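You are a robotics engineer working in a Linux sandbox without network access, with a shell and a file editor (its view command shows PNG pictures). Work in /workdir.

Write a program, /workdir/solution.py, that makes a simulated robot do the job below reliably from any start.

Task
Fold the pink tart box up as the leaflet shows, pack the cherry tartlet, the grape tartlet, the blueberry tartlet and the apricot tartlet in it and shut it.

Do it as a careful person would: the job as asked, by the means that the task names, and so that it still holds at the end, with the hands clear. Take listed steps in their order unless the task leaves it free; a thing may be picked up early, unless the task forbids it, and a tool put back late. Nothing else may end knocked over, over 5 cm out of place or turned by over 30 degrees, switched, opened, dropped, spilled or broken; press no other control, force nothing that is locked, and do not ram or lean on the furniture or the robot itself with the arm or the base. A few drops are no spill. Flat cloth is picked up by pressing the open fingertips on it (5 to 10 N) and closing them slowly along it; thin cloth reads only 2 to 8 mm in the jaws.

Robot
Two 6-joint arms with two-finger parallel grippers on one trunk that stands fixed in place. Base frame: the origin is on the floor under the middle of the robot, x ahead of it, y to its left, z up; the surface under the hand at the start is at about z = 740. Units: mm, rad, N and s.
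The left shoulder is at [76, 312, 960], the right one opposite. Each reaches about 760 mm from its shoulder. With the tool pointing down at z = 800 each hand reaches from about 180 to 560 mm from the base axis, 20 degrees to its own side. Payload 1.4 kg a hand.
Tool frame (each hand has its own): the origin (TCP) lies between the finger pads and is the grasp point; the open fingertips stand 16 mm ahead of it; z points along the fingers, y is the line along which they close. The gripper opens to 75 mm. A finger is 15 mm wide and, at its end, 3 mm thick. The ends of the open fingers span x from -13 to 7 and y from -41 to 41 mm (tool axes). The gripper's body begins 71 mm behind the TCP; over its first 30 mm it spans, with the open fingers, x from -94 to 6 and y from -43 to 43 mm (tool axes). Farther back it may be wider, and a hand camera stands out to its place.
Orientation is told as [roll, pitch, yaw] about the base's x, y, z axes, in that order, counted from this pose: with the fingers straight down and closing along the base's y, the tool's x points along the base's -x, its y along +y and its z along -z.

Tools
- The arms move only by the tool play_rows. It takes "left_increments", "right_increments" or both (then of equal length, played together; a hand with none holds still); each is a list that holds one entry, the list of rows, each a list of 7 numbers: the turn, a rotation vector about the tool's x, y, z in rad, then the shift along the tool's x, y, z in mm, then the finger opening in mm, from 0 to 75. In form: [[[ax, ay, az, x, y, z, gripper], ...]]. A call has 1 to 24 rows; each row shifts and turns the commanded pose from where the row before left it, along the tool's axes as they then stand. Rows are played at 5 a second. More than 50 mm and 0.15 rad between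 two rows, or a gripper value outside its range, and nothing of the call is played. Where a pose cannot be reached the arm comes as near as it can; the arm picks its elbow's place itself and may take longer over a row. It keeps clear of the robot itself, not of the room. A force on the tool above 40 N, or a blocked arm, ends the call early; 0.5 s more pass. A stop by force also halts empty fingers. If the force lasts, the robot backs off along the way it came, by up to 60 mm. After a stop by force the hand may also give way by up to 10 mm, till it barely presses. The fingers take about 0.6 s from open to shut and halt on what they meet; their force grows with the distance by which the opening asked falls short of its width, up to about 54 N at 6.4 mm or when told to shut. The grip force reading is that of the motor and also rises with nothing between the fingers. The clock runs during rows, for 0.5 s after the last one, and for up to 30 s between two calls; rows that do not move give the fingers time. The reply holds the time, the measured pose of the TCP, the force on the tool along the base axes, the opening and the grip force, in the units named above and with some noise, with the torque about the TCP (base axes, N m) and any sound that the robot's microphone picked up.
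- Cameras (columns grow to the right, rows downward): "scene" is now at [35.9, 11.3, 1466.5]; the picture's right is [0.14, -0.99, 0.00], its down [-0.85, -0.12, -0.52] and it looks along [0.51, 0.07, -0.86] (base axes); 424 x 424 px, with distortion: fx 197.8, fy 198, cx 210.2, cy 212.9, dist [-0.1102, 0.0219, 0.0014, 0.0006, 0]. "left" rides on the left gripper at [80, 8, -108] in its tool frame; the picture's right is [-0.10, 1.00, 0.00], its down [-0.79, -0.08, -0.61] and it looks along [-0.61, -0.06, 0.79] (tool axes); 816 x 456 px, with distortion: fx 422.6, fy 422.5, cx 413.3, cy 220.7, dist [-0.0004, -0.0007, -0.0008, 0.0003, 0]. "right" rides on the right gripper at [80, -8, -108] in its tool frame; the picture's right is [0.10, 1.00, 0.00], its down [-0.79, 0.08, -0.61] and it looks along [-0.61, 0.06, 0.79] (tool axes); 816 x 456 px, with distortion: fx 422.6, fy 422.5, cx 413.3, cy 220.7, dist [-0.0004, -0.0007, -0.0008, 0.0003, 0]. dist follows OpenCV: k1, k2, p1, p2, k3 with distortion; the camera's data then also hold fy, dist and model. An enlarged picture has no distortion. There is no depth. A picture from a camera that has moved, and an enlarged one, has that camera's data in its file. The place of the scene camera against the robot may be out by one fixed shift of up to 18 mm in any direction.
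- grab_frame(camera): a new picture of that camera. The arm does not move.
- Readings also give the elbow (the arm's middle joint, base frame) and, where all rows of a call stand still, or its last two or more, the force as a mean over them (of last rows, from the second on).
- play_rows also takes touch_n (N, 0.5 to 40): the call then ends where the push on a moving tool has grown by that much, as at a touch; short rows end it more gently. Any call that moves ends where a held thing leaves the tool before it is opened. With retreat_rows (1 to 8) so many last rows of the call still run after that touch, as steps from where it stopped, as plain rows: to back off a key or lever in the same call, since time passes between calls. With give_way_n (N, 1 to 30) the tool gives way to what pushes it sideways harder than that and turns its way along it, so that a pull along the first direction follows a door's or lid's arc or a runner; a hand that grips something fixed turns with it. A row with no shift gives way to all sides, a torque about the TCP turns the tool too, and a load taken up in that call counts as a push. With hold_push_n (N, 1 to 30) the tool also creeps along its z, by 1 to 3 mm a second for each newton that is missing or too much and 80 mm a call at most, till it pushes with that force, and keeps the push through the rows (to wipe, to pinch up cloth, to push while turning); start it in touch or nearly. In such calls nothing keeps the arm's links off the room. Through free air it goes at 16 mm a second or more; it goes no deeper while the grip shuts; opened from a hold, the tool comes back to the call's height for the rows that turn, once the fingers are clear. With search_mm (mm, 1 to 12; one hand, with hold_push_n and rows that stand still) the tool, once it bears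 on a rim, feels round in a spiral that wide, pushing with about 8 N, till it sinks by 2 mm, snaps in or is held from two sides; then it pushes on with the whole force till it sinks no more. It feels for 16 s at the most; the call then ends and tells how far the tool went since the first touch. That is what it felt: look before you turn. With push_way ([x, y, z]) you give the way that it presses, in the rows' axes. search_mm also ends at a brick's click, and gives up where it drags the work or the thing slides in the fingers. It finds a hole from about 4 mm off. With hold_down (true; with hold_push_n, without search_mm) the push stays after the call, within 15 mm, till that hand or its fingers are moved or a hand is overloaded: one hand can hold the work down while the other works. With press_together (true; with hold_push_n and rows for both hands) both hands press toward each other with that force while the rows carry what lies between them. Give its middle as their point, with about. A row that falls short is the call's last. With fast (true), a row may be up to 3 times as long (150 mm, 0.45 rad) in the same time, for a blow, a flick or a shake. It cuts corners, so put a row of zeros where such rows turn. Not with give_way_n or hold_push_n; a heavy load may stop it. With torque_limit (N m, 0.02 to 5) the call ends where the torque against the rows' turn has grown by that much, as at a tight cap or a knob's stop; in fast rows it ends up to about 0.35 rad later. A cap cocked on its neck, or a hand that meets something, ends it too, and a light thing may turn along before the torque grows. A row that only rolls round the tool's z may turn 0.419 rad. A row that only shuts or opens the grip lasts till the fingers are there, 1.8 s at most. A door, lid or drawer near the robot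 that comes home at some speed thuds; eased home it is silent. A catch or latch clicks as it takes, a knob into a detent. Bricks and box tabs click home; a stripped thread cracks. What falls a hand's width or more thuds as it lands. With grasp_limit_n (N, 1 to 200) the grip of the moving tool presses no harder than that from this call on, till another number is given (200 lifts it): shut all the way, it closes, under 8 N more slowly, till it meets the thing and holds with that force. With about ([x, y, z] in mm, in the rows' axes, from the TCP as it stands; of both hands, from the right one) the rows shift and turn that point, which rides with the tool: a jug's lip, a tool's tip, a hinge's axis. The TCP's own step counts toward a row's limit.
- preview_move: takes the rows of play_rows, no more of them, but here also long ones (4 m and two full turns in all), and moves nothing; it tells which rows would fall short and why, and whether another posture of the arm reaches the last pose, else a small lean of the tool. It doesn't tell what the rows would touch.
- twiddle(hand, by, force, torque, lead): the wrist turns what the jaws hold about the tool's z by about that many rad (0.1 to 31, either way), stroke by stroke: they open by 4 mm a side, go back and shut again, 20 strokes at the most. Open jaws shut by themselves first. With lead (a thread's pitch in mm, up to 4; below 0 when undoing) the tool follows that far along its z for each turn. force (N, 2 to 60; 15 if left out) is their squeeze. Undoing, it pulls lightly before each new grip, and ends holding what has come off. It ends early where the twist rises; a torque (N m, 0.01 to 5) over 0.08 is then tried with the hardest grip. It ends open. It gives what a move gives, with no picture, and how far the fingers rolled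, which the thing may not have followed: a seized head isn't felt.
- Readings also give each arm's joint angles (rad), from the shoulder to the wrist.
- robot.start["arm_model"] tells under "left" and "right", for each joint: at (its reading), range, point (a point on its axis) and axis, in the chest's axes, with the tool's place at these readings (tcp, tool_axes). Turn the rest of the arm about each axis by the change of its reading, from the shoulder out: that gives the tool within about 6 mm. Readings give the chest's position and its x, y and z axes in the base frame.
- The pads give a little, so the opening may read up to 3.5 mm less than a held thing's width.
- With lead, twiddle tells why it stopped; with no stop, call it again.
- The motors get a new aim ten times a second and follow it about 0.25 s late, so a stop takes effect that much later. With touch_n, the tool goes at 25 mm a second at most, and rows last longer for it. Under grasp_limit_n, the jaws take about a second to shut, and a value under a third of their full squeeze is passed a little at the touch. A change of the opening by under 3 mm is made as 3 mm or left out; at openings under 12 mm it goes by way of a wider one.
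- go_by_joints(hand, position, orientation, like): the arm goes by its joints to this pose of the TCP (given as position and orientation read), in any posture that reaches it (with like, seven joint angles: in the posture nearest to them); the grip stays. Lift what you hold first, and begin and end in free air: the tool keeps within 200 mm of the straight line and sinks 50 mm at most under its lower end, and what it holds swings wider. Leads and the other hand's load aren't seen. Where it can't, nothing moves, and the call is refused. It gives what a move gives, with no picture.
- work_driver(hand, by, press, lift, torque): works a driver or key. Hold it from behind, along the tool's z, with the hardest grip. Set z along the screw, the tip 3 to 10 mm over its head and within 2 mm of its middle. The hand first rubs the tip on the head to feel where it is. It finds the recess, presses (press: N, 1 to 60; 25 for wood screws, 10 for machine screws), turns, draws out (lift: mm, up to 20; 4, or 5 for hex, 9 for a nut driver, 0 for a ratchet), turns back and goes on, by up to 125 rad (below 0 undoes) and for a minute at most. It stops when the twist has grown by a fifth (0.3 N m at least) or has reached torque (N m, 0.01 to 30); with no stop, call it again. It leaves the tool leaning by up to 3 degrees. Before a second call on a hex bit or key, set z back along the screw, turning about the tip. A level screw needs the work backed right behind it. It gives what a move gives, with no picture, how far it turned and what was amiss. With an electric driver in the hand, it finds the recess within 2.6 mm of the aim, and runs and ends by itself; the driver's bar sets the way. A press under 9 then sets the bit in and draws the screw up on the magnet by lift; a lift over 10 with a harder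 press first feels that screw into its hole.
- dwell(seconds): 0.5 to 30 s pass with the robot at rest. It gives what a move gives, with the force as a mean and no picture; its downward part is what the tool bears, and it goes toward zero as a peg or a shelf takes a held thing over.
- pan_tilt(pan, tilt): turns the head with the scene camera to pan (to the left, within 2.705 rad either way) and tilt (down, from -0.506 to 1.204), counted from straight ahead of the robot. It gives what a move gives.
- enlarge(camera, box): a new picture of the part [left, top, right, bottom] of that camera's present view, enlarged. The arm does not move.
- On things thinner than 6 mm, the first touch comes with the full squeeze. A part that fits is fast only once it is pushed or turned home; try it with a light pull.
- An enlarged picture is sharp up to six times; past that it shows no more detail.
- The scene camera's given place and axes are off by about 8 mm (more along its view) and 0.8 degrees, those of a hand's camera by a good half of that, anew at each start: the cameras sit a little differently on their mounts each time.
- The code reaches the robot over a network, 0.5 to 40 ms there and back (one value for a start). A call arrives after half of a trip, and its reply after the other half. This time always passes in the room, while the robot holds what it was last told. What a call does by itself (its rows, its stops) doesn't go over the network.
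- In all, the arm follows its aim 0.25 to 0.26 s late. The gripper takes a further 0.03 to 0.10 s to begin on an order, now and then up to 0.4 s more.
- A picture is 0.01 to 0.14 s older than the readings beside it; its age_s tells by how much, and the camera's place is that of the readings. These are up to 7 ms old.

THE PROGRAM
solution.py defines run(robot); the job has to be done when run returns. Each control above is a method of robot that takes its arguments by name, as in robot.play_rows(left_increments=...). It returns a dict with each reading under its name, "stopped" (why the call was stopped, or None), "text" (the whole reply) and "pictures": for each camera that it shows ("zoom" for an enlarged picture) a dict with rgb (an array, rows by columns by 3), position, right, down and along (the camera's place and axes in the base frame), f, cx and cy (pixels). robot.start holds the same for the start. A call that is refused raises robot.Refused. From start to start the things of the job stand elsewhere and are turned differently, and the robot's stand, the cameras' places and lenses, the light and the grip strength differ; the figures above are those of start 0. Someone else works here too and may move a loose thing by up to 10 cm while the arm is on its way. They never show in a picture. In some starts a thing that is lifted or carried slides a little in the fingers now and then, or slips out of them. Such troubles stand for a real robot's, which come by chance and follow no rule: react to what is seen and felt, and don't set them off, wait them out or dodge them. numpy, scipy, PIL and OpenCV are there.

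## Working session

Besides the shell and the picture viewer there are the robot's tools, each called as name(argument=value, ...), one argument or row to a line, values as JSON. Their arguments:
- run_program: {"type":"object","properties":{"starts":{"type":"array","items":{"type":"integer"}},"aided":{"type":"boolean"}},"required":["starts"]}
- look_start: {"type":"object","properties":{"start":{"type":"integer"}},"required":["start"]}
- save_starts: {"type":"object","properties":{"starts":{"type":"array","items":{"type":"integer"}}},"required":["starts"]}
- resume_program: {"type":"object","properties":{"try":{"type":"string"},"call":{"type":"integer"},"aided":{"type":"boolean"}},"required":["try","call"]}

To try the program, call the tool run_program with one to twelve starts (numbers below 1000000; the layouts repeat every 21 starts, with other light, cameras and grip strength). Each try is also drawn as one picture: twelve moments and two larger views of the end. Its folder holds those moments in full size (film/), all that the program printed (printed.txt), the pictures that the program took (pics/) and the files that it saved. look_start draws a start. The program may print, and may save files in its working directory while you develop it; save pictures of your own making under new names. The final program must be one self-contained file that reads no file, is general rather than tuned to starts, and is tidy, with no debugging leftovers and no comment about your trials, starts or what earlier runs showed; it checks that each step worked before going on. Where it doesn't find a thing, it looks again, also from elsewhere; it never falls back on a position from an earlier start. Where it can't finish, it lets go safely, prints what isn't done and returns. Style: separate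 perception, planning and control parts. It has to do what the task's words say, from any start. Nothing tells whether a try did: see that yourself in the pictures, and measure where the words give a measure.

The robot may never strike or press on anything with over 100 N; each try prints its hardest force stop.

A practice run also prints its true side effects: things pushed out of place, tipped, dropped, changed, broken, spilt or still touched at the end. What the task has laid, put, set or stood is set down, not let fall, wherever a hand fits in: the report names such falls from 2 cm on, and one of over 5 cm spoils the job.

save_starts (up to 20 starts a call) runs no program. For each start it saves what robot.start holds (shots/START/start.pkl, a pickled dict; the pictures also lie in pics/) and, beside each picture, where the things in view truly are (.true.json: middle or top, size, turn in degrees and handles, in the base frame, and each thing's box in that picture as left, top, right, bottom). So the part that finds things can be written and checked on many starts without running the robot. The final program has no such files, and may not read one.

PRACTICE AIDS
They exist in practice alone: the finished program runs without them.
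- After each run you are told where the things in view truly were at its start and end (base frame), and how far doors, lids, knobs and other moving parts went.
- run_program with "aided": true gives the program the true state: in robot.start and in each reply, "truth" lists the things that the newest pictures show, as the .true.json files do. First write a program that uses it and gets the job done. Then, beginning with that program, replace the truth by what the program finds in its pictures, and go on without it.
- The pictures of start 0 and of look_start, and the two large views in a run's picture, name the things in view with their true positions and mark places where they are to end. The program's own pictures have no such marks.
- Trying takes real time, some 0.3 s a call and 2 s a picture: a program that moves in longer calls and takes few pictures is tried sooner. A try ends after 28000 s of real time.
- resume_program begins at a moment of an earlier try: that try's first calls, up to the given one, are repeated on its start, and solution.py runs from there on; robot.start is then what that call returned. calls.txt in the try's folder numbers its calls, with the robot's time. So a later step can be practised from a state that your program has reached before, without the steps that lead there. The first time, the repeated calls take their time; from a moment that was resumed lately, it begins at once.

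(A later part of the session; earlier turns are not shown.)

```bash
cd /workdir && cat src/c_planning.py
```

```text
# ======================================================================================
# Planning
# ======================================================================================

CREASE_STRENGTH = 1.2e-3
WIDEST = 75.0
LEVEL, SLIDING = -0.03, 0.92


class Step:
    """A waypoint: the tool's true pose, the opening, the force to push with, and the speed (mm/s) to get there."""

    def __init__(self, tool, opening=None, push=(0, 0, 0), speed=100.0, rows=1, point=TIP, twist=(0, 0, 0)):
        self.tool, self.opening, self.speed, self.rows, self.point = tool, opening, speed, rows, point
        self.push = np.r_[push, twist + cross(tool[:3, :3] @ (point - TIP), vec(*push)) / 1000]


def pointing(frame, place, z, x, point=TIP):
    """The pose that has a point of the tool at a place, with the tool's axes as given, all in a frame."""
    rotation = axes(z, x)
    return frame @ pose(rotation, np.asarray(place, float) - rotation @ point)


def rest_after(bend):
    """The angle to which a crease springs back from a bend."""
    return 0.6 * max(bend - 0.3, 0.0)


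def bend_for(rest):
    return min(rest / 0.6 + 0.3, np.pi)


def crease_moment(crease, bend, rest):
    """N m that hold a crease at a bend."""
    length = np.linalg.norm(PANELS[crease].outline[0] - PANELS[crease].outline[-1])
    return CREASE_STRENGTH * length * np.clip((bend - rest) / (bend_for(rest) - rest), 0, 1)


def in_steps(openings, first):
    """Openings changed only by steps that the gripper makes."""
    made = []
    for opening in openings:
        if abs(opening - first) > 1.5:
            first += np.sign(opening - first) * max(abs(opening - first), 3.1)
        first = float(np.clip(first, 0, WIDEST))
        made.append(first)
    return made


def widest_foot(width, rest):
    """How far inside a crease one fingertip can stand while the other clears the panel's edge."""
    return min(WIDEST - 4.5 - width * np.cos(rest) - CARD / 2 * np.sin(rest), width + 7)


def plan_tilt(width, rest, foot, steepest):
    """Rows of (tilt, opening) of a hand that lifts a low panel whose edge sticks to the pad."""
    tilts = np.linspace(LEVEL, min(steepest, 0.64), 5)[1:]
    slants = np.arcsin(np.minimum((width * np.sin(rest) + foot * np.sin(tilts) - 2 * tilts) / width, 1))
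    return [(tilt, foot * np.cos(tilt) + width * np.cos(slant)) for tilt, slant in zip(tilts, slants) if slant < 1.15]


def plan_fold(width, rest, foot, bend, steepest, highest):
    """Rows of (tilt, opening, angle of the panel, lever) that fold a raised panel towards the foot, up to a bend.

    At first the panel's edge sticks to the pad and the hand tilts with it, up to the steepest tilt.  Once the panel
    stands steeply enough to the pad, it slides up it until the two lie flush, at the highest tilt at most;
    from there on the fingertip presses its face.
    """
    hinge, tilt, rows = vec(foot, -CARD / 2), LEVEL, []
    height, freed = width * np.sin(rest) - 0.5, None
    for angle in np.arange(rest, bend, 0.01):
        along, normal = vec(np.cos(angle), np.sin(angle)), vec(np.sin(angle), -np.cos(angle))
        edge = point = hinge + width * along + CARD / 2 * normal
        if freed is None and angle - tilt > (SLIDING + 0.1 if tilt < steepest else SLIDING):
            freed = angle, tilt
            peak = max(tilt, np.arcsin(min(0.6 * width / foot, np.sin(highest))))
        if freed is None:
            if tilt >= steepest:
                break
            tilt, lever = np.arctan2(edge[1], edge[0]) - np.arcsin((height - 2 * (angle - rest)) / np.linalg.norm(edge)), width
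        elif angle < np.pi / 2 + peak:
            tilt, lever = np.interp(angle, [freed[0], np.pi / 2 + peak], [freed[1], peak]), width
        else:
            lever = foot * np.sin(peak)
            point = hinge + lever * along + CARD / 2 * normal
            tilt = np.arctan2(point[1], point[0])
            if (edge - CARD * normal) @ unit(point) < 1:
                break
        rows.append((tilt, point @ [np.cos(tilt), np.sin(tilt)], angle, lever))
    chosen = rows[:1]
    for row in rows:
        if chosen[-1][1] - row[1] > 3.1 and row[2] - chosen[-1][2] > 0.1 or row[2] - chosen[-1][2] > 0.3 or row is rows[-1]:
            chosen.append(row)
    return chosen


class Pinch:
    """Poses of a hand astride a crease: x runs outwards from the crease, z up from the table.

    The foot is the fingertip that stands inside the crease; a tilt raises the other one.
    """

    def __init__(self, poses, crease, along, side):
        panel = PANELS[crease]
        origin = panel.pivot * [1, 1, 0] + np.abs(panel.axis) * along
        self.frame, self.side = poses[panel.parent] @ pose(axes(EZ, cross(EZ, panel.axis)), origin), side

    def foot(self, opening):
        return TIP - self.side * EY * opening / 2

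    def tool(self, tilt, opening, x, z):
        return pointing(self.frame, (x, 0, z), (np.sin(tilt), 0, -np.cos(tilt)), self.side * EY, self.foot(opening))

    def step(self, tilt, opening, x, z=3.5, press=0.0, moment=0.0, grip=None, speed=300.0, rows=1, outwards=0.0):
        """grip is the opening asked for, where that is not the one expected."""
        return Step(self.tool(tilt, opening, x, z), opening if grip is None else grip, outwards * self.frame[:3, 0] - press * EZ, speed, rows,
                    self.foot(opening), -moment * self.frame[:3, 1])


def leaning(forwards, sideways=0.0, roll=0.0):
    """The hand's turn in box axes when it leans towards the front wall and towards the robot."""
    return turn(-EX * forwards) @ turn(-EY * sideways) @ turn(EZ * roll) @ POINTING_DOWN


def finger_points(opening, sides=(1, -1)):
    """Points along the edges of the fingers."""
    z = np.arange(-62, 15.1, 1.0)
    back = np.interp(z, (-62, -35, 0, 12.3, 15), (-60, -42.2, -19.3, -8.7, -7))
    thick = np.interp(z, (-62, -10, 15), (27, 6.4, 2.2))
    return np.vstack([np.c_[x + 0 * z, side * (opening / 2 + y + 0 * z), z]
                      for side in sides for x in (6.5, back) for y in (0, thick)])


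def hand_points():
    """Points along the edges of the shut fingers and of the gripper's body."""
    return np.vstack([finger_points(0), [(x, y, z) for x in (-94, 6) for y in (-43, 43) for z in range(-130, -70)]])


def touching(poses, name, spot, rotation, points, tip=TIP, gap=0.0):
    """The tool's pose with its tip over a spot of a panel's outer face, and the fingers that far from the face."""
    tool = pose(rotation, apply(poses[name], (*spot, 0)) - rotation @ tip)
    local = apply(np.linalg.inv(poses[name]) @ tool, points)
    depth = local[PANELS[name].outside(local) < 0, 2].max()
    return pose(position=-poses[name][:3, 2] * (depth + gap)) @ tool


def astride(box, side, angle, along, height, lean, way):
    """The pose of a hand whose jaws stand either side of a side wall that is at an angle.

    The hand leans towards the front wall; way tells whether its camera is on that side (1) or not (-1).
    """
    outward = np.sign(PANELS[side].middle[0]) * EX
    return pointing(fold(box, {side: angle})[side], (HALF_WIDTH + height) * outward + (0, along, CARD / 2),
                    -np.cos(lean) * outward - np.sin(lean) * EY, way * EY)


def plan_ear(box, angles, ear, rotation, bend):
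    """Steps that bring the shut fingers down outside an ear, that push it round, and that let it spring back."""
    panel, rest, radius = PANELS[ear], angles[ear], 42.0
    spot = np.sign(panel.middle) * (HALF_WIDTH + 24, 83.5 + radius)

    def step(angle, gap=0.0, pushing=False):
        poses = fold(box, {**angles, ear: angle})
        tool = touching(poses, ear, spot, box[:3, :3] @ rotation, finger_points(0), gap=gap)
        force = crease_moment(ear, angle, rest) * 1000 / radius if pushing else 0.0
        return Step(tool, 0, force * poses[ear][:3, 2], speed=70)

    first, back = step(rest, 9), max(rest, rest_after(bend))
    last = step(back, 5)
    return ([Step(pose(position=EZ * 50) @ first.tool, 0), first],
            [step(angle, pushing=True) for angle in np.linspace(rest, bend, 11)],
            [*(step(angle) for angle in np.linspace(bend, back, 5)[1:-1]), last, Step(pose(position=EZ * 50) @ last.tool)])


def plan_sweep(box, angles, side, rotation, bend):
    """Steps in which the shut fingers push a side wall round its crease from its rest to a bend."""
    rest, lever, steps = angles[side], 37.0, []
    spot = np.sign(PANELS[side].middle[0]) * (HALF_WIDTH + lever), -20
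    for angle in np.linspace(rest, bend, int(abs(bend - rest) * lever / 9) + 2):
        poses = fold(box, {**angles, side: angle})
        tool = touching(poses, side, spot, box[:3, :3] @ rotation, finger_points(0))
        tool[2, 3] += max(TABLE + 3.5 - apply(tool, TIP)[2], 0)
        steps.append(Step(tool, 0, crease_moment(side, angle, rest) * 1000 / lever * poses[side][:3, 2], speed=70))
    return steps


def plan_raise(box, angles, bend):
    """Steps in which the shut fingers come in under the inner wall's end and lift the front wall by it; the card curls a little."""
    rest, steps = angles["front"], []
    for share in np.linspace(0, 1, 12):
        wall, curl = max(rest, 0.27) + share * (bend - max(rest, 0.27)), min(0.08 + 0.5 * share, 0.2)
        poses = fold(box, {"front": wall, "rim": angles["rim"] + curl, "inner": angles["inner"] + curl})
        tool = touching(poses, "inner", (-45, 175 + 4 * share), box[:3, :3] @ leaning(0.82), finger_points(0))
        steps.append(Step(tool, 0, crease_moment("front", wall, rest) * 1000 / 95 * poses["front"][:3, 2], 70))
    entry = pose(position=box[:3, 1] * 14) @ steps[0].tool
    return [Step(entry @ pose(position=-40 * EZ), 0, speed=60), Step(entry, 0, speed=50), *steps]


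def plan_roll(box, angles):
    """Steps that push the front wall up and roll the inner wall over, with the other finger behind the front wall."""
    front, doubled = angles["front"], angles["rim"] + angles["inner"]

    def step(wall, bend, tilt, lever):
        rim = min(max(0.55 * bend, bend - 0.5), 1.71)
        poses = fold(np.eye(4), {"front": wall, "rim": rim, "inner": bend - rim})
        rotation = leaning(tilt, 0.4 * np.clip(bend - 1.2, 0, 1))
        tip = apply(touching(poses, "inner", (0, 142.5 + lever), rotation, finger_points(0, [-1])), TIP)
        inward = crease_moment("inner", bend / 2, doubled / 2) * 1000 / (lever + 4) * poses["inner"][:3, 2]
        outside = (apply(poses["front"], np.linspace((0, HALF_LENGTH, 0), (0, 137, 0))) - tip) @ rotation
        opening = min(outside[outside[:, 2] < 0, 1].max(initial=30 * (wall < 1.5)) + np.interp(bend, (1.5, 2), (5, 2)), 60)
        lacking = crease_moment("front", wall, front) * 1000 - cross(tip - PANELS["front"].pivot, inward)[0]
        finger = TIP - EY * opening / 2
        return Step(box @ pose(rotation, tip - rotation @ finger), opening,
                    box[:3, :3] @ (inward + poses["front"][:3, 2] * max(lacking, 0) / 45), 70, 1, finger)

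    stages = np.array([(0, 0, 62, 32), (66, 42, 62, 32), (80, 50, 58, 32), (88, 66, 47, 32), (89, 88, 31, 33),
                       (88, 110, 16, 36), (88, 130, 5, 40), (89, 154, 0, 41)], float)
    stages[:, :3] = np.maximum(np.radians(stages[:, :3]), (front, doubled, 0))
    steps = [step(*stage) for stage in np.array([np.interp(np.arange(0, 7.1, 0.5), range(8), column) for column in stages.T]).T]
    for planned, opening in zip(steps, in_steps([planned.opening for planned in steps], steps[0].opening)):
        planned.opening = opening
    return [Step(steps[0].tool @ pose(position=-25 * EZ), steps[0].opening), *steps]


def plan_carry(box, angles, back, lid):
    """Steps of a hand that holds the far wing by its corner, which turns in the jaws, and swings the lid up."""
    steps = []
    for share in np.linspace(0, 1, 15):
        state = {**angles, "back": angles["back"] + share * (back - angles["back"]), "lid": angles["lid"] + share * (lid - angles["lid"])}
        wing = fold(box, state)["far wing"]
        lean = np.interp(state["back"] + state["lid"], (0.3, 1.6), (0, 0.45))
        rotation = box[:3, :3] @ leaning(lean, 0, np.pi / 2)
        steps.append(Step(pose(rotation, apply(wing, (77 + 28, -255, CARD / 2)) - rotation @ (TIP - 9 * EZ)), speed=70))
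    return steps


def plan_lower(box, angles):
    """Steps in which the shut fingers push the lid near its end: first the back wall goes home, then the lid comes down.

    They slide towards its crease all the while, so that their friction presses the box onto the table.
    """
    stages = np.array([(0, 0, 150, 0.6), (1.25, 0.1, 146, 0.7), (1.58, 0.3, 132, 0.7), (1.58, 0.75, 118, 0.6), (1.56, 1.2, 104, 0.5)])
    stages[:, :2] = np.maximum(stages[:, :2], (angles["back"], angles["lid"]))
    steps = []
    for back, lid, lever, lean in np.array([np.interp(np.arange(0, 4.1, 0.2), range(5), column) for column in stages.T]).T:
        poses = fold(box, {**angles, "back": back, "lid": lid})
        steps.append(Step(touching(poses, "lid", (0, -135.5 - lever), box[:3, :3] @ leaning(-lean, 0.3), hand_points()),
                          0, poses["lid"][:3, 2], 70))
    return steps


def on_lid(box, angles, rise, lever, force=1.5):
    """The step that has the right hand's shut fingers on the lid, which slopes up at an angle."""
    poses = fold(box, {**angles, "back": np.pi / 2, "lid": np.pi / 2 - rise})
    return Step(touching(poses, "lid", (0, -135.5 - lever), box[:3, :3] @ leaning(-0.45, 0.3), finger_points(0)),
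                0, force * poses["lid"][:3, 2], 50)


def plan_tuck(box, angles, rise, lever, deeper):
    """Pairs of steps: first the backs of the left fingers bend the flap in, then they guide it while the right ones take the lid down."""
    rotation, heel = box[:3, :3] @ leaning(0.72, 0, -np.pi / 2), vec(-19.3, 0, 0)

    def left(y, z, force):
        return Step(pose(rotation, apply(box, (0, y, z)) - rotation @ heel), 60, -force * box[:3, 1], 50, point=heel)

    def edge(flap):
        return apply(fold(np.eye(4), {"back": np.pi / 2, "lid": np.pi / 2 - rise, "flap": flap})["flap"], (0, -340, 0))

    rest = min(angles["flap"], 1.5)
    bending = [(left(edge(flap)[1], max(edge(max(flap, rest))[2] - 1, 82), 4 * max(flap - rest, 0)), on_lid(box, angles, rise, lever, 1.5 + (flap > rest)))
               for flap in np.linspace(rest - 0.15, np.pi / 2 + rise - 0.17 + deeper / 41, 6)]
    return bending, [(left(y - deeper, 82, 3), on_lid(box, angles, lower, lever, force))
                     for y, lower, force in ((71, 0.35, 6), (72.5, 0.28, 9), (74.5, 0.21, 10), (77.5, 0.16, 11), (81, 0.13, 11))]


PLACES = dict(zip(TARTLETS, ((29, 29), (-35, 28), (-30, -35), (35, -37))))
PAD = vec(-3, 0, 2)
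RELEASED, CARRIED, GENTLE = 58.0, 65.0, 2.0
HAND_CAMERA = [(x, y, z) for x in (60, 102) for y in (-15, 8, 31) for z in (-95, -125)]
HAND_HULL = HAND_CAMERA + [(102, y, -145) for y in (-15, 31)] + [(x, y, z) for x in (-94, 0) for y in (-82, 82) for z in (-95, -110)]
TRUNK_FRONT = 158.0


def at_tartlet(rim, lean, heading, above=0.0):
    """The pose with a tartlet's rim between the pads, or that far above; the hand leans back from a heading."""
    rotation = turn(EZ * heading) @ turn(-EY * lean) @ POINTING_DOWN
    return pose(rotation, rim + EZ * above - rotation @ PAD)


def viewing(rim, lean, heading):
    """The pose above a tartlet from which the hand's camera has it in full view."""
    return at_tartlet(rim - 60 * lean * turn(EZ * heading)[:, 0], lean, heading, 55)


def clears_trunk(tool):
    """Whether the hand's body and its camera stay ahead of the robot's trunk."""
    return apply(tool, HAND_HULL)[:, 0].min() > TRUNK_FRONT


def room_around(tool, opening, poses, rims):
    """How far the fingers and the hand's camera stay from the box's walls and from the tartlets."""
    points = apply(tool, np.vstack([finger_points(opening)[::2], HAND_CAMERA]))

    def distance(a, b):
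        return np.where((a > 0) & (b > 0), np.hypot(a, b), np.maximum(a, b)).min()

    walls = []
    for name in HINGES:
        local = apply(np.linalg.inv(poses[name]), points)
        walls.append(distance(PANELS[name].outside(local), np.abs(local[:, 2] - CARD / 2) - CARD / 2) + 2)
    return min(walls + [distance(np.linalg.norm(points[:, :2] - rim[:2], axis=1) - TART_RADIUS, points[:, 2] - rim[2]) for rim in rims])
```

```bash
cd /workdir && cat src/d_control.py
```

```text
# ======================================================================================
# Control
# ======================================================================================

STIFFNESS = vec(80, 80, 80, 10, 10, 10)
BACKLASH = vec(0.0033, 0.0012, 0.0005, 0.0015, 0.0024, 0.0022)
SLUGGISH = vec(0, 0, 0, 0.5, 0.5, 0.5)
MOST_LAG, MOST_LAG_TURN = 88.0, 0.28
ROW_TIME = 0.2
FELL_SHORT = "as far as the arm can"
RESERVE = vec(0.08, 0.08, 0.4, 0.08, 0.08, 0.08)


class Arm:
    """What is known of one arm: its readings, its commanded posture and its joints' friction."""

    def __init__(self, start, hand):
        self.hand, self.chain = hand, Chain(start, hand)
        self.ahead = vec(0.005, 0.019, 0.008, 0.012, 0.0145, 0.012)
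        self.astern = -vec(0.005, 0.025, 0.018, 0.014, 0.0145, 0.012)
        self.command = self.chain.zero.copy()
        self.lead, self.push, self.trim = np.zeros((3, 6))
        self.read(start)
        self.goal, self.grip, self.unsure = self.q.copy(), min(WIDEST, self.opening), False

    def read(self, reply):
        rotation = Rotation.from_euler("xyz", reply[f"{self.hand}_orientation"]).as_matrix() @ POINTING_DOWN
        rough = vec(*reply[f"{self.hand}_joint angles"])[Chain.USED]
        self.motors = self.chain.solve(pose(rotation, reply[f"{self.hand}_position"]), rough)[0]
        self.strain = self.command - self.motors
        self.q = self.motors - BACKLASH * self.leaning(self.strain)
        self.opening, self.grip_force = reply[f"{self.hand}_opening"], reply[f"{self.hand}_grip_force"]
        self.force = vec(*reply[f"{self.hand}_contact_force"])

    def leaning(self, strain):
        return np.clip((2 * strain - self.ahead - self.astern) / (0.7 * (self.ahead - self.astern)), -1, 1)

    def strain_for(self, q, push, trim=0.0):
        """By how much the joints must be strained to push, kept below what the robot takes for a blocked arm."""
        return (self.chain.torques(q, push[:3], TIP, push[3:]) / STIFFNESS + trim) / max(self.effort(q, push, trim), 1)

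    def effort(self, q, push, trim=0.0):
        """How far the tool would lag behind its command in a push, as a share of the most that it may."""
        strain = self.chain.torques(q, push[:3], TIP, push[3:]) / STIFFNESS + trim
        lag = np.linalg.inv(self.chain.forward(q)) @ self.chain.forward(q + strain)
        return max(np.linalg.norm(lag[:3, 3]) / MOST_LAG, np.linalg.norm(turn_of(lag[:3, :3])) / MOST_LAG_TURN)

    def command_for(self, goal, push, following):
        """The posture to command so that the arm, trailing by its friction, comes to the goal and pushes."""
        self.lead = np.clip(self.lead + 6 * (goal - self.goal), self.astern, self.ahead)
        self.goal, self.push = goal, push
        goal = goal + SLUGGISH * (following - goal)
        return goal + self.lead + BACKLASH * self.leaning(self.lead) + self.strain_for(goal, push, self.trim)

    def halt(self, command):
        """Take note that a call was cut short at this commanded posture."""
        self.command, self.goal = command.copy(), self.q.copy()
        self.lead, self.push, self.trim = np.zeros((3, 6))

    def correct(self, before):
        """After a short move from a posture: take as load what the joints' strain has beyond friction and the push.

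        Returns the force of that load.
        """
        spare = self.strain - self.strain_for(self.goal, self.push)
        moved = self.q - before
        lead = np.clip(spare - self.trim, self.astern, self.ahead)
        lead += 0.7 * (np.where(moved > 0, self.ahead, self.astern) - lead) * (np.abs(moved) > 0.002)
        self.trim = spare - lead
        self.lead, self.goal = np.clip(lead + 4 * (self.goal - self.q), self.astern, self.ahead), self.q.copy()
        levers = np.array([self.chain.torques(self.q, axis) for axis in np.eye(3)]).T
        return np.linalg.lstsq(levers / np.sqrt(STIFFNESS)[:, None], self.trim * np.sqrt(STIFFNESS), rcond=None)[0]

    def learn_friction(self, moved):
        """After a move in free air, in which each joint last went by moved."""
        for bound, going in ((self.ahead, moved > 0.008), (self.astern, moved < -0.008)):
            going &= np.abs(self.strain - bound) < 0.015
            bound[going] += 0.2 * (self.strain - bound)[going]
        self.ahead, self.astern = np.maximum(self.ahead, 0.002), np.minimum(self.astern, -0.002)

    def rows_to(self, command, opening, pieces):
        """Rows for play_rows that take the commanded pose to that of the given posture."""
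        before, after, rows = self.chain.forward(self.command), self.chain.forward(command), []
        rotation = turn_of(before[:3, :3].T @ after[:3, :3]) / pieces
        shift = (after[:3, 3] - before[:3, 3]) / pieces
        for k in range(pieces):
            rows.append([*rotation.tolist(), *(shift @ before[:3, :3] @ turn(k * rotation)).tolist(), float(np.clip(opening, 0, WIDEST))])
        self.command, self.grip = command, opening
        return rows

    def pieces_to(self, command):
        step = np.linalg.inv(self.chain.forward(self.command)) @ self.chain.forward(command)
        return int(max(np.linalg.norm(step[:3, 3]) / 48, np.linalg.norm(turn_of(step[:3, :3])) / 0.145)) + 1


class Motion:
    """Moves both arms through true poses."""

    def __init__(self, robot):
        self.robot, self.clicks = robot, 0
        self.arms = {hand: Arm(robot.start, hand) for hand in HANDS}
        self.tracker = Tracker({hand: arm.chain for hand, arm in self.arms.items()})

    def call(self, control, **arguments):
        try:
            reply = getattr(self.robot, control)(**arguments)
        except self.robot.Refused as refusal:
            raise Failed(f"the robot refused a move ({refusal})") from None
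        for hand, arm in self.arms.items():
            arm.read(reply)
            if reply.get("stopped"):
                arm.command = arm.motors.copy()
                arm.read(reply)
            arm.unsure |= any(key.startswith(hand) and FELL_SHORT in key for key in reply)
        self.clicks += str(reply.get("heard")).count("click")
        return reply

    def tool(self, hand):
        """Where the tool truly is."""
        return self.tracker.links(hand, self.arms[hand].q)[0]

    def aim(self, hand):
        """Where the tool was last sent."""
        return self.tracker.links(hand, self.arms[hand].goal)[0]

    def posture(self, hand, tool, near=None):
        """Joint angles for a true pose, or None where the arm cannot get there."""
        chain = self.arms[hand].chain
        q, miss = self.tracker.solve(hand, tool, chain.guess(tool) if near is None else near)
        if near is None:
            q, miss = self.tracker.solve(hand, tool, (q + np.pi) % (2 * np.pi) - np.pi)
        return q if miss < 1 and chain.margin(q) > 0.04 else None

    def jump(self, hand, q):
        """Go to a posture by the robot's own planner, which also makes the commanded pose known."""
        arm = self.arms[hand]
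        goal = arm.chain.forward(q)
        reply = self.call("go_by_joints", hand=hand, position=goal[:3, 3].tolist(), like=np.insert(q, 2, 0).tolist(),
                          orientation=Rotation.from_matrix(goal[:3, :3] @ POINTING_DOWN).as_euler("xyz").tolist())
        arm.command, arm.unsure = q.copy(), False
        arm.read(reply)
        arm.goal, arm.lead, arm.push, arm.trim = arm.q.copy(), arm.strain.copy(), np.zeros(6), np.zeros(6)

    def regain(self, hand):
        """In free air: make the commanded pose known again, if the robot has changed it."""
        if self.arms[hand].unsure:
            self.jump(hand, self.arms[hand].goal)

    def end_of(self, hand, track):
        arm = self.arms[hand]
        return track[-1] if track else (arm.goal, arm.push, arm.grip)

    def track_of(self, hand, steps, after=()):
        """Posture, push and opening for each row of straight moves through the steps."""
        track = list(after)
        q, push, opening = self.end_of(hand, track)
        tool = self.tracker.links(hand, q)[0]
        for step in steps:
            lead = pose(position=step.point)
            way = max(np.linalg.norm(apply(step.tool, step.point) - apply(tool, step.point)),
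                      180 * np.linalg.norm(turn_of(tool[:3, :3].T @ step.tool[:3, :3])))
            count = max(step.rows, int(np.ceil(way / (step.speed * ROW_TIME) - 0.2)))
            opening = opening if step.opening is None else step.opening
            for share in np.arange(1, count + 1) / count:
                q = self.posture(hand, blend(tool @ lead, step.tool @ lead, share) @ np.linalg.inv(lead), q)
                if q is None:
                    raise Failed(f"the {hand} arm cannot reach {np.round(step.tool[:3, 3])}")
                track.append((q, push + share * (step.push - push), opening))
            tool, push = step.tool, step.push
        return track

    def swing_of(self, hand, q, opening=None, after=()):
        """The track of a move by the joints, easing off at its end."""
        chain, (first, _, grip) = self.arms[hand].chain, self.end_of(hand, after)
        way = np.linalg.norm(chain.forward(q)[:3, 3] - chain.forward(first)[:3, 3])
        count = int(max(way / 32, np.abs(q - first).max() / 0.11)) + 2
        shares = 1 - (1 - np.arange(1, count + 1) / count) ** 1.3
        return [*after, *((first + share * (q - first), np.zeros(6), grip if opening is None else opening) for share in shares)]

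    def rise_of(self, hand, q, heights):
        """Postures that have the fingertips that far above where they are at q; the hand turns where a joint runs out."""
        chain, tool, postures = self.arms[hand].chain, self.tracker.links(hand, q)[0], []
        for tip in apply(tool, TIP) + np.outer(heights, EZ):
            for _ in range(6):
                q = np.clip(self.tracker.solve(hand, pose(tool[:3, :3], tip - tool[:3, :3] @ TIP), q)[0], chain.low + RESERVE, chain.high - 0.08)
                tool = self.tracker.links(hand, q)[0]
            postures.append(q)
        return postures

    def get_clear(self, hand, opening):
        """From wherever a move has ended: ease off, open, and rise."""
        arm, heights = self.arms[hand], (2, 4, 6, 12, 25, 40, 60, 80)
        postures = self.rise_of(hand, arm.q, heights)
        with contextlib.suppress(Failed):
            self.play({hand: [(q, arm.push * max(0.0, 1 - height / 6), opening) for q, height in zip(postures, heights)]}, grasp_limit_n=200)
        with contextlib.suppress(Failed):
            self.jump(hand, postures[-1])

    def sink(self, hand, height):
        """Slowly take the fingertips straight down to a height."""
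        arm, way = self.arms[hand], max(apply(self.tool(hand), TIP)[2] - height, 1)
        self.play({hand: [(q, np.zeros(6), arm.grip) for q in self.rise_of(hand, arm.q, -np.linspace(0, way, int(way / 6) + 2))]})

    def travel(self, hand, tool, opening=None, clear=75.0):
        """Go to a pose through free air, crossing with the fingertips at least that high over the table."""
        def rise(q):
            place = self.tracker.links(hand, q)[0]
            lacking = TABLE + clear - min(apply(place, TIP + s * EY * WIDEST / 2)[2] for s in (1, -1))
            return self.rise_of(hand, q, np.linspace(0, lacking, int(lacking / 18) + 2)[1:]) if lacking > 4 else []

        arm, goal = self.arms[hand], self.posture(hand, tool)
        if goal is None:
            raise Failed(f"the {hand} arm cannot reach {np.round(tool[:3, 3])}")
        self.regain(hand)
        descent = [goal, *rise(goal)][::-1]
        track = self.swing_of(hand, descent[0], opening, [(q, np.zeros(6), arm.grip) for q in rise(arm.goal)])
        self.play({hand: track + [(q, *track[-1][1:]) for q in descent[1:]]}, free=True)

    def play(self, tracks, free=False, trimmed=(), again=3, **options):
        """Play the hands' tracks together.  free tells that they touch nothing; trimmed hands go on making up for their load.

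        The robot stops when card slides out from between the jaws: then the rest is played, that many times.
        """
        length = max(len(track) for track in tracks.values())
        rows = {hand: [] for hand in tracks}
        moved = {hand: np.zeros(6) for hand in tracks}
        commands, places = [], []
        for k in range(length):
            due = {}
            for hand, track in tracks.items():
                arm = self.arms[hand]
                q, push, opening = track[min(k, len(track) - 1)]
                if k < len(track):
                    moved[hand] = q - arm.goal
                if hand not in trimmed:
                    arm.trim = arm.trim * (1 - 1 / max(min(length, 3) - k, 1))
                due[hand] = np.clip(arm.command_for(q, push, track[min(k + 1, len(track) - 1)][0]), arm.chain.low + 0.02, arm.chain.high - 0.02), opening
            pieces = max(self.arms[hand].pieces_to(due[hand][0]) for hand in due)
            for hand in due:
                rows[hand] += self.arms[hand].rows_to(*due[hand], pieces)
            commands += [{hand: due[hand][0] for hand in due}] * pieces
            places += [k] * pieces
        for first in range(0, len(commands), 24):
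            reply = self.call("play_rows", **{f"{hand}_increments": [rows[hand][first:first + 24]] for hand in rows}, **options)
            why = reply["stopped"] or next((reply[key] for key in reply if FELL_SHORT in key), None)
            if why:
                number = re.search(r"row (\d+)", why)
                row = min(first + (int(number.group(1)) if number else 24), len(commands)) - 1
                for hand in rows:
                    self.arms[hand].halt(self.arms[hand].motors if reply["stopped"] else commands[row][hand])
                for hand in set(HANDS) - set(rows) if reply["stopped"] else ():
                    self.press_again(hand)
                if "left the tool" not in why or not again:
                    raise Failed(f"a move was cut short ({why})")
                rest = {hand: track[min(places[row], len(track) - 1):] for hand, track in tracks.items()}
                return self.play(rest, again=again - 1, **options)
        if free:
            for hand in tracks:
                self.arms[hand].learn_friction(moved[hand])

    def press_again(self, hand):
        """A stop takes the push from an idle arm too: give it back."""
        arm = self.arms[hand]
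        track = [(arm.goal, share * arm.push, arm.grip) for share in (0.5, 1, 1)]
        arm.halt(arm.motors)
        if track[-1][1].any():
            self.play({hand: track})

    def move(self, hand, *steps, **options):
        self.play({hand: self.track_of(hand, steps)}, **options)

    def squeeze(self, hand, opening, force=200, rows=3):
        """Work the jaws alone."""
        self.arms[hand].grip = opening
        if self.call("play_rows", **{f"{hand}_increments": [[[0.0] * 6 + [opening]] * rows]}, grasp_limit_n=force)["stopped"]:
            for either in HANDS:
                self.press_again(either)

    def follow(self, hand, steps, most, within=np.inf, **options):
        """Go through the steps one by one, making up after each for what resists.

        Returns the steps that were reached, to within that distance, with no more than that much extra force.
        """
        arm = self.arms[hand]
        for count, step in enumerate(steps):
            for _ in range(5):
                before = arm.q
                self.move(hand, step, trimmed=[hand], **options)
                if np.linalg.norm(arm.correct(before)) > most:
                    return steps[:count]
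                if np.linalg.norm(apply(self.tool(hand), step.point) - apply(step.tool, step.point)) < within:
                    break
        return steps

    def follow_both(self, pairs, most, within):
        """Like follow, through pairs of steps for the left and the right hand.  Returns whether all were reached."""
        for pair in pairs:
            for _ in range(4):
                before = {hand: self.arms[hand].q for hand in HANDS}
                self.play({hand: self.track_of(hand, [step]) for hand, step in zip(HANDS, pair)}, trimmed=HANDS)
                if max(np.linalg.norm(self.arms[hand].correct(before[hand])) for hand in HANDS) > most:
                    return False
                if all(np.linalg.norm(apply(self.tool(hand), TIP) - apply(step.tool, TIP)) < within for hand, step in zip(HANDS, pair)):
                    break
        return True

    def retrace(self, hand, steps, **options):
        """Go back through steps, pushing no more."""
        self.move(hand, *(Step(step.tool, step.opening, speed=120) for step in steps[::-1]), **options)

    def settle(self, hand, tool, within=1.2, tries=4):
        """In free air: bring the fingertips to within that distance of where the pose has them."""
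        arm = self.arms[hand]
        for attempt in range(tries + 1):
            miss = np.linalg.norm(apply(tool, TIP) - apply(self.tool(hand), TIP))
            goal = self.posture(hand, tool, arm.q)
            if miss < within or attempt == tries or goal is None:
                return miss
            error = goal - arm.q
            lever = np.abs(arm.chain.torques(arm.q, unit(apply(tool, TIP) - apply(self.tool(hand), TIP)))) * 1000
            going = np.abs(error) * np.maximum(lever, 100) > 0.4
            slack = np.where(error > 0, np.maximum(arm.ahead, arm.strain), np.minimum(arm.astern, arm.strain))
            arm.lead = np.where(going, slack, arm.strain)
            command = np.where(going, goal + slack + BACKLASH * np.sign(error), arm.command)
            arm.goal = goal
            self.call("play_rows", **{f"{hand}_increments": [arm.rows_to(command, arm.grip, arm.pieces_to(command))]})
```

```bash
cd /workdir && sed -n 1,420p src/e_job.py
```

```text
# ======================================================================================
# The job
# ======================================================================================

PARKED = {hand: pose(turn([0, -0.1, 0]) @ POINTING_DOWN, (230, s * 430, 950)) for hand, s in (("left", 1), ("right", -1))}
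VIEWS = {"right": [((-90, -60, 190), (0.2, 0.05, -1), (-1, 0, 0)), ((-60, -60, 100), (0.1, 0.1, -1), (-1, 0, 0)),
                   ((-40, 0, 70), (0.3, 0.2, -1), (-0.3, -1, 0)), ((-60, -20, 70), (0.1, 0.3, -1), (-0.5, 1, 0))],
         "left": [((-70, 120, 190), (0.3, -0.4, -1), (-1, 0.3, 0)), ((-40, 100, 100), (0.3, -0.3, -1), (-1, 0.3, 0)),
                  ((-40, 70, 70), (0.3, -0.5, -1), (0, 1, 0)), ((-60, 80, 70), (0.4, -0.3, -1), (-1, -0.4, 0))]}
WORK_PLACE, PACKING_PLACE = (397, -188), (380, -125)
SURVEYS = [at_tartlet(vec(*place), lean, heading) for place, lean, heading in (
    ((265, 240, 990), -0.05, 0), ((330, 180, 980), -0.05, -0.2), ((400, 150, 930), 0, -0.3), ((380, 330, 960), 0, 0), ((330, 40, 900), 0, -0.7))]
HEAD_TARGETS = ((400, -40), (400, -300), (400, 300))
SIDES, WINGS = ("near side", "far side"), ("near wing", "far wing")
FRONT_EARS, BACK_EARS = ("far front ear", "near front ear"), ("near back ear", "far back ear")

EAR_SCANS = [scan(([ear], -0.9, 1.9)) for ear in FRONT_EARS + BACK_EARS]
LID_SCAN = [scan((["lid"], 1.05, 1.68), (["flap"], 0.85, 1.9))]
LOCKED = dict.fromkeys(("front", "rim", "inner"), np.pi / 2)

# What the head looks at to check a task: a point on the box's long axis, a radius round it, and the creases to scan.
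AT_BASE = 20, 190, []
AT_SIDES = 0, 190, [scan(([side], 0, 2)) for side in SIDES] + EAR_SCANS
AT_EARS = 0, 180, EAR_SCANS
AT_FRONT = 10, 180, [scan((["front"], 0, 1.06), (["rim", "inner"], 0.03, 1.25)) + [LOCKED]] + EAR_SCANS[2:]
AT_BACK_EARS = -30, 170, EAR_SCANS[2:]
AT_WINGS = -190, 190, [scan(([crease], 0, 2)) for crease in (*WINGS, "flap")]
AT_LID = -70, 230, [scan((["back"], 0.03, 1.65), (["lid"], -0.04, 1.65))]
AT_WHOLE = -70, 260, []


class Job:
    def __init__(self, robot):
        self.motion = Motion(robot)
        self.arms, self.tracker = self.motion.arms, self.motion.tracker
        self.eyes = Eyes(robot, self.arms, self.tracker)
        self.loose, self.packed, self.vacated = {}, {}, []
        self.calibrated, self.rim_pressed = set(), False

    def tasks(self):
        """Each task's words, its action, the test that it is done, and the view that this test goes by."""
        def above(angle, *creases):
            return min(self.angle(crease) for crease in creases) > angle

        return [("lay the blank ready", self.get_ready, lambda: len(self.calibrated) == 2, AT_BASE),
                ("raise the side walls", self.raise_sides, lambda: above(1.47, *SIDES), AT_SIDES),
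                ("turn in the front ears", self.turn_front_ears, lambda: above(1.2, *FRONT_EARS), AT_EARS),
                ("raise the front wall", self.raise_front, lambda: above(0.65, "front"), AT_FRONT),
                ("lock the front wall", self.lock_front, lambda: self.rim_pressed and self.tracker.is_locked(), AT_FRONT),
                ("turn in the back ears", self.turn_back_ears, lambda: above(1.2, *BACK_EARS), AT_BACK_EARS),
                ("fold the lid's flap and wings", self.fold_wings, lambda: above(0.88, "flap") and above(1.5, *WINGS), AT_WINGS),
                ("raise the back wall", self.raise_back, lambda: above(0.3, "back"), AT_LID),
                ("pack the tartlets", self.pack_all, lambda: len(self.packed) == len(TARTLETS), AT_WHOLE),
                ("shut the lid", self.shut, lambda: self.angle("back", "lid") > 3.05, AT_LID)]

    def carry_out(self, words, act, is_done, view):
        for _ in range(4):
            if is_done():
                return
            try:
                act()
            except Failed as trouble:
                print(f"Trying to {words}: {trouble}.")
                self.withdraw()
            self.survey(view)
        if not is_done():
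            raise Failed("it did not work in four tries")

    # ---- common moves and looks ----

    def at(self, place, z, x, point=TIP):
        return pointing(self.tracker.box(), place, z, x, point)

    def angle(self, *creases):
        return sum(self.tracker.angles()[crease] for crease in creases)

    def is_parked(self, hand):
        return np.linalg.norm(self.motion.aim(hand)[:3, 3] - PARKED[hand][:3, 3]) < 50

    def park(self, hand):
        if not self.is_parked(hand):
            top = np.vstack(outlines(self.tracker.panels()))[:, 2].max() - TABLE
            self.motion.travel(hand, PARKED[hand], clear=np.clip(top + 20, 75, 190 if hand == "right" else 110))

    def recover(self, hand):
        """After a move that was cut short: let go, rise, and make the commanded pose known again."""
        self.motion.get_clear(hand, min(WIDEST, self.arms[hand].opening + 20))

    def withdraw(self):
        """Take both hands off the work; one that holds it down goes last."""
        for hand in sorted(HANDS, key=lambda hand: self.arms[hand].push.any()):
            if not self.is_parked(hand):
                self.recover(hand)
        self.tracker.disturb(10, 0.06)

    def look(self, hand, scans=()):
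        if self.eyes.look(hand, scans) < 0.55:
            raise Failed("the box does not look as expected")

    def survey(self, view):
        """With both hands out of the way, look at the box from the head."""
        for hand in HANDS:
            self.park(hand)
        self.tracker.disturb(4, 0.03)
        if self.eyes.wide is None or self.eyes.look_from_head(*view) < 0.65:
            self.find_box(view)
        for crease in HELD_BY_TABS if self.tracker.is_locked() else ():
            self.tracker.expect(crease, np.pi / 2, 0.012)

    def find_box(self, view):
        for target in HEAD_TARGETS:
            self.eyes.turn_head(target)
            if self.eyes.find_box() and self.eyes.look_from_head(-70, 300, view[2]) > 0.4 and self.eyes.look_from_head(*view) > 0.55:
                return
        raise Failed("the box was not found")

    # ---- getting ready ----

    def get_ready(self):
        for hand in HANDS:
            self.motion.jump(hand, self.motion.posture(hand, PARKED[hand]))
        self.find_box(AT_BASE)
        self.calibrate("right")
        self.slide_blank(WORK_PLACE)
        self.park("right")
        self.calibrate("left")

    def calibrate(self, hand):
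        """Learn an arm's errors from several views of the box."""
        for k, view in enumerate(VIEWS[hand]):
            self.motion.travel(hand, self.at(*view), WIDEST)
            self.look(hand) if k else self.eyes.check_mount(hand)
        self.calibrated.add(hand)

    def is_near(self, goal, within):
        return max(np.linalg.norm(self.tracker.box()[:2, 3] - goal), 180 * abs(self.tracker.get("box")[5])) < within

    def slide_blank(self, goal, within=10):
        """Draw the flat box over the table by two fingertips pressed on its base."""
        motion = self.motion
        for attempt in range(6):
            if self.is_near(goal, within * (1 if attempt < 3 else 2)):
                return
            way, twist = vec(*goal, TABLE) - self.tracker.box()[:3, 3], np.clip(-self.tracker.get("box")[5], -0.5, 0.5)
            first, above = (self.at((0, -62, z), -EZ, -EX) for z in (3, 14))
            last = pose(position=1.25 * way + 4 * unit(way)) @ turn_about(self.tracker.box()[:3, 3], EZ * twist) @ first
            motion.travel("right", above, WIDEST)
            motion.move("right", Step(first, speed=30), Step(first, push=-8 * EZ, rows=3),
                        Step(first, push=4 * unit(way) - 9 * EZ), Step(last, push=5 * unit(way) - 9 * EZ, speed=70, rows=2))
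            self.let_go("right")
            self.park("right")
            self.find_box(AT_BASE)
        raise Failed("the box could not be drawn into reach")

    def move_box(self, goal, within):
        """Move the box by one of its raised side walls."""
        motion = self.motion
        for attempt in range(4):
            if self.is_near(goal, within * (1 if attempt < 2 else 2)):
                return
            self.park("left")
            box, there = self.tracker.box(), pose(position=(*goal, TABLE))
            self.grip_side("near side" if box[0, 3] > 370 else "far side", np.pi / 2, 10)
            tool = there @ np.linalg.inv(box) @ motion.aim("right")
            motion.move("right", Step(tool, speed=60))
            motion.settle("right", tool, 2)
            self.leave_side()
            way, twist = (there - box)[:2, 3], -self.tracker.get("box")[5]
            self.tracker.disturb(3 + 0.1 * np.linalg.norm(way), 0.04 + 0.2 * abs(twist), (*way, twist))
            motion.travel("right", self.at(*VIEWS["right"][0]), WIDEST)
            self.look("right")
        raise Failed("the box could not be moved into reach")

    # ---- folding with one hand ----

    def pinch_side(self, crease, along):
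        """Which way round the right hand stands at a crease, and how far it can tilt there."""
        def room(tool):
            q = self.motion.posture("right", tool)
            return -1 if q is None else self.arms["right"].chain.margin(q)

        pinches = [Pinch(self.tracker.panels(), crease, along, side) for side in (1, -1)]
        pinch = max(pinches, key=lambda pinch: min(room(pinch.tool(0, WIDEST, -22, 78)), room(pinch.tool(0.45, 55, -32, 3))))
        steps = {tilt: pinch.step(tilt, 45, -32, press=21) for tilt in np.arange(0.4, 0.85, 0.02)}
        tilts = [tilt for tilt, step in steps.items() if room(step.tool) > 0.13
                 and (tilt < 0.47 or self.arms["right"].effort(self.motion.posture("right", step.tool), step.push) < 1.12)]
        if not tilts:
            raise Failed(f"the {crease} is out of reach")
        return pinch.side, tilts[-1]

    def prise(self, pinch, width, steepest, hooked):
        """Pinch a flat panel by its edge against a fingertip near its crease, and tilt it up before it can creep out.

        That fingertip holds by friction, or is hooked into the crease.
        """
        motion, arm, press, top = self.motion, self.arms["right"], 24, min(steepest, 0.75)
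        opening = min(WIDEST, width + 17)
        motion.move("right", pinch.step(-0.05, opening, -11, 14, speed=60), pinch.step(-0.06, opening, -11, 2, speed=20),
                    pinch.step(-0.06, opening, -11, press=press, moment=-0.3, rows=3))
        motion.move("right", pinch.step(-0.06, width + 6, -8, press=press, moment=-0.3, grip=0, rows=8), grasp_limit_n=19)
        if hooked and arm.opening > width - 1:
            x = self.foot_at(pinch) + arm.opening - width
            motion.move("right", pinch.step(-0.06, width - 2, x, press=11, moment=-0.3, grip=width - 6, rows=3),
                        pinch.step(-0.06, width - 2, x, press=21, moment=-0.3, grip=width - 6, rows=3), grasp_limit_n=25)
        opening, x = arm.opening, self.foot_at(pinch)
        motion.move("right", self.eased(pinch, top, opening, x, 4, 22, grip=opening - 12, rows=round(top / 0.125)), grasp_limit_n=19)
        self.leave(pinch, top, x, 19)

    def eased(self, pinch, *place, **more):
        """A step whose push leans outwards as far as is needed for the wrist to bear it."""
        steps = [pinch.step(*place, **more, outwards=force) for force in np.arange(0, 3.1, 0.5)]
        q = self.motion.posture("right", steps[0].tool)
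        return next((step for step in steps if q is None or self.arms["right"].effort(q, step.push) < 1), steps[-1])

    def foot_at(self, pinch):
        return apply(np.linalg.inv(pinch.frame) @ self.motion.tool("right"), pinch.foot(self.arms["right"].opening))[0]

    def tilt_up(self, pinch, width, rest, bend, steepest):
        """Take a low panel lightly by its edge and tilt it up, while the jaws follow it, but not beyond a bend.

        The stroke is brisk, for the fingertips creep on the card; under a light grip the jaws follow but slowly.
        """
        motion, arm, press, foot = self.motion, self.arms["right"], 20, widest_foot(width, rest)
        force, closing = (4.5, 1.15) if rest < 0.5 else (8.5, 3.5)
        motion.move("right", *self.descent(pinch, LEVEL, foot), pinch.step(LEVEL, WIDEST, -foot, press=press, rows=3))
        motion.move("right", pinch.step(LEVEL, WIDEST - 5, -foot, press=press, grip=WIDEST - 22, rows=6), grasp_limit_n=force)
        x, tilt, opening, steps = self.foot_at(pinch), LEVEL, arm.opening, []
        for tilt, gap in plan_tilt(width, rest, opening - width * np.cos(rest), steepest):
            least = width * np.cos(min(bend, 2.3) - tilt) - x * np.cos(tilt)
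            rows, opening = max(2, round((opening - gap) / closing)), gap
            steps.append(self.eased(pinch, tilt, max(gap, least), x + 4 * tilt, press=press + 3 * tilt, grip=max(gap - 12, least), rows=rows))
        motion.move("right", *steps)
        motion.call("dwell", seconds=1.5)
        self.leave(pinch, tilt, self.foot_at(pinch), press)

    def fold_over(self, pinch, crease, width, rest, bend, steepest):
        """Take a panel that stands well off the table, and fold it as far towards a bend as the hand can."""
        motion, press, foot = self.motion, 18, widest_foot(width, rest)
        motion.move("right", *self.descent(pinch, LEVEL, foot), pinch.step(LEVEL, WIDEST, -foot, press=press, rows=3))
        for highest in (0.62, 0.56, 0.5, 0.44):
            rows = plan_fold(width, rest, foot, bend, steepest, highest)
            if all(motion.posture("right", pinch.tool(tilt, gap, -foot, 3.5)) is not None for tilt, gap, *_ in rows):
                break
        motion.move("right", *(pinch.step(tilt, gap, -foot, press=press, grip=grip,
                                          moment=crease_moment(crease, angle, rest) * (1 + foot * np.cos(angle) / lever))
                               for (tilt, gap, angle, lever), grip in zip(rows[1:], in_steps([row[1] for row in rows[1:]], WIDEST))),
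                    grasp_limit_n=200)
        motion.call("dwell", seconds=4)
        back = [pinch.step(tilt, gap + 6, -foot, press=press) for tilt, gap, angle, _ in rows[-2::-2] if angle > 1.9]
        if back:
            motion.move("right", *back)
        self.leave(pinch, rows[-1][0] if not back else 0.5, -foot, press)

    def descent(self, pinch, tilt, foot):
        return [pinch.step(tilt, WIDEST, 5 - foot, 18, speed=70), pinch.step(tilt, WIDEST, 3 - foot, 9, speed=30),
                pinch.step(tilt, WIDEST, -foot, 3, speed=20)]

    def ascent(self, pinch, tilt, x):
        return [pinch.step(tilt, WIDEST, x, 6, rows=2), pinch.step(tilt, WIDEST, x + 3, 16), pinch.step(0, WIDEST, x + 3, 70, speed=120)]

    def leave(self, pinch, tilt, x, press):
        """Let a panel spring back while the foot still holds the card down, then rise."""
        opening = self.arms["right"].opening
        self.motion.move("right", pinch.step(tilt, opening + 6, x, press=press, grip=min(WIDEST, opening + 16), rows=2),
                         pinch.step(tilt / 2, WIDEST, x, press=press, rows=3), *self.ascent(pinch, tilt / 2, x), grasp_limit_n=200)

    def crease(self, crease, along, width, wanted, enough, loose=False):
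        """Bend a panel in stages until it rests at about the wanted angle.  A loose box is drawn back when it has strayed."""
        scans, before = (), -1.0
        for stroke in range(16):
            if loose:
                self.move_box(WORK_PLACE, 26)
            side, steepest = self.pinch_side(crease, along)
            self.motion.travel("right", Pinch(self.tracker.panels(), crease, along, side).tool(0, WIDEST, -22, 78), WIDEST)
            self.look("right", scans)
            rest, pinch = max(self.angle(crease), 0), Pinch(self.tracker.panels(), crease, along, side)
            if rest > enough:
                return
            try:
                if rest < (0.25 if rest < before + 0.02 and stroke % 2 else 0.14):
                    self.prise(pinch, width, steepest, rest > 0.06 or stroke % 3 == 0)
                elif rest < 0.75:
                    self.tilt_up(pinch, width, rest, bend_for(wanted - 0.12), steepest)
                else:
                    self.fold_over(pinch, crease, width, rest, bend_for(wanted - 0.12), steepest)
            except Failed as trouble:
                print(f"Folding the {crease}: {trouble}.")
                self.recover("right")
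            self.tracker.disturb(6, 0.04)
            scans, before = [scan(([crease], max(rest - 0.3, 0), 2.1))], rest
        raise Failed(f"the {crease} does not stay up")

    def fold_wings(self):
        if self.angle("flap") < 0.92:
            self.crease("flap", -25, 41.5, 1.12, 0.92, loose=True)
        for wing in WINGS:
            if self.angle(wing) < 1.55:
                self.crease(wing, -230, 41.3, 1.7, 1.55, loose=True)

    # ---- folding with both hands ----

    def placed(self, place, rotation, point=TIP):
        return self.tracker.box() @ pose(rotation, np.asarray(place, float) - rotation @ point)

    def hold(self, hand, place, rotation):
        """Press the card onto the table with shut fingers."""
        above, down = (self.placed((*place, z), rotation) for z in (16, 3))
        self.motion.travel(hand, above, 0)
        self.motion.move(hand, Step(down, speed=30), Step(down, push=-20 * EZ, rows=4))

    def let_go(self, hand):
        tool = self.motion.tool(hand)
        self.motion.move(hand, Step(pose(position=EZ * 3) @ tool, rows=3), Step(pose(position=EZ * 75) @ tool))

    def press_side(self, side, rotation):
        """Sweep a raised side wall over with the right hand's shut fingers and press its crease."""
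        motion, outward = self.motion, np.sign(PANELS[side].middle[0]) * EX
        motion.travel("right", self.placed((HALF_WIDTH + 50) * outward + (0, -20, 75), rotation), 0)
        self.look("right")
        steps = plan_sweep(self.tracker.box(), self.tracker.angles(), side, rotation, 2.78)
        first = self.shifted(steps[0].tool, 10 * outward)
        motion.move("right", Step(self.shifted(first, 40 * EZ)), Step(first, speed=70))
        reached = motion.follow("right", steps, 24, 4)
        motion.call("dwell", seconds=4)
        motion.retrace("right", steps[-9:len(reached)])
        tool = motion.aim("right")
        motion.move("right", Step(self.shifted(tool, 14 * outward)), Step(self.shifted(tool, 20 * outward + 50 * EZ)))
        self.tracker.expect(side, 1.62, 0.12)
        self.tracker.disturb(8, 0.06)

    def raise_sides(self):
        low = [side for side in SIDES if self.angle(side) < 1.0]
        if low:
            self.hold("left", (0, 168), leaning(0.5))
            for side in low:
                self.crease(side, 0, 48.8, 1.63, 1.1)
            self.let_go("left")
            self.park("right")
        self.hold("left", (0, 60), leaning(0.55, 0.2))
        for side, rotation in zip(SIDES, (leaning(-0.15, 0.2, -1.2), leaning(-0.2, 0.15))):
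            if self.angle(side) < 1.5:
                self.press_side(side, rotation)
        self.let_go("left")

    def grip_side(self, side, angle, along):
        """Take a side wall between the right hand's jaws and hold it at an angle; beside tartlets, only by its top."""
        height, opening = (28, 26) if self.packed else (14, 50)
        above, astraddle = (astride(self.tracker.box(), side, angle, along, z, -0.3, 1) for z in (75, height))
        self.motion.travel("right", above, opening)
        self.motion.move("right", Step(astraddle, speed=70))
        self.motion.settle("right", astraddle, 2)
        self.motion.squeeze("right", 0, 30, 7)
        self.tracker.expect(side, angle, 0.05)
        self.tracker.disturb(3, 0.03)

    def leave_side(self):
        tool = self.motion.aim("right")
        self.motion.move("right", Step(tool, rows=2))
        self.motion.squeeze("right", 22 if self.packed else 40)
        self.motion.move("right", Step(pose(position=EZ * 70) @ tool))

    def turn_ear(self, hand, ear, rotation):
        def plan():
            return plan_ear(self.tracker.box(), self.tracker.angles(), ear, rotation, 2.65)

        self.motion.travel(hand, plan()[0][0].tool, 0)
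        self.look(hand)
        approach, push, leave = plan()
        self.motion.move(hand, *approach)
        self.motion.follow(hand, push, 10)
        self.motion.call("dwell", seconds=3)
        self.motion.move(hand, *leave)
        self.tracker.expect(ear, 1.55, 0.15)
        self.tracker.disturb(2, 0.02)

    def turn_front_ears(self):
        self.move_box(WORK_PLACE, 22)
        for ear, rotation in zip(FRONT_EARS, (leaning(0.55, 0.35), leaning(0.5, -0.08, -0.75))):
            if self.angle(ear) < 1.25:
                self.grip_side(PANELS[ear].parent, 1.5, -45)
                self.turn_ear("left", ear, rotation)
                self.leave_side()
                self.tracker.expect(PANELS[ear].parent, 1.55, 0.06)

    def turn_back_ears(self):
        self.move_box(WORK_PLACE, 26)
        self.park("right")
        self.hold("left", (0, 12), leaning(0.48, 0.2))
        for ear, rotation in zip(BACK_EARS, (leaning(-0.3, 0, -0.8), leaning(-0.4, 0.2))):
            if self.angle(ear) < 1.25:
                self.turn_ear("right", ear, rotation)
        self.let_go("left")

    def shifted(self, tool, way):
        """A pose moved by a way that is told in box axes."""
        return pose(position=self.tracker.box()[:3, :3] @ way) @ tool

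    def look_at_start(self, hand, plan, above=70):
        """Look from above the start of a plan, and plan anew."""
        self.motion.travel(hand, self.shifted(plan()[0].tool, EZ * above), plan()[0].opening)
        self.look(hand)
        return plan()

    def back_out(self, steps):
        """Take the left hand back through steps and away from the front wall."""
        self.motion.retrace("left", steps)
        tool = self.motion.aim("left")
        self.motion.move("left", Step(self.shifted(tool, vec(0, 50, 3))), Step(self.shifted(tool, vec(0, 50, 80))))

    def raise_front(self):
        """The right hand lifts the box by a side wall, so that the left one gets under the inner wall's end."""
        motion = self.motion
        self.move_box(WORK_PLACE, 24)
        self.grip_side("near side", np.pi / 2, 0)
        steps = self.look_at_start("left", lambda: plan_raise(self.tracker.box(), self.tracker.angles(), 1.5))
        low = motion.aim("right")
        motion.move("left", steps[0])
        motion.move("right", Step(pose(position=EZ * 64) @ low, speed=60))
```

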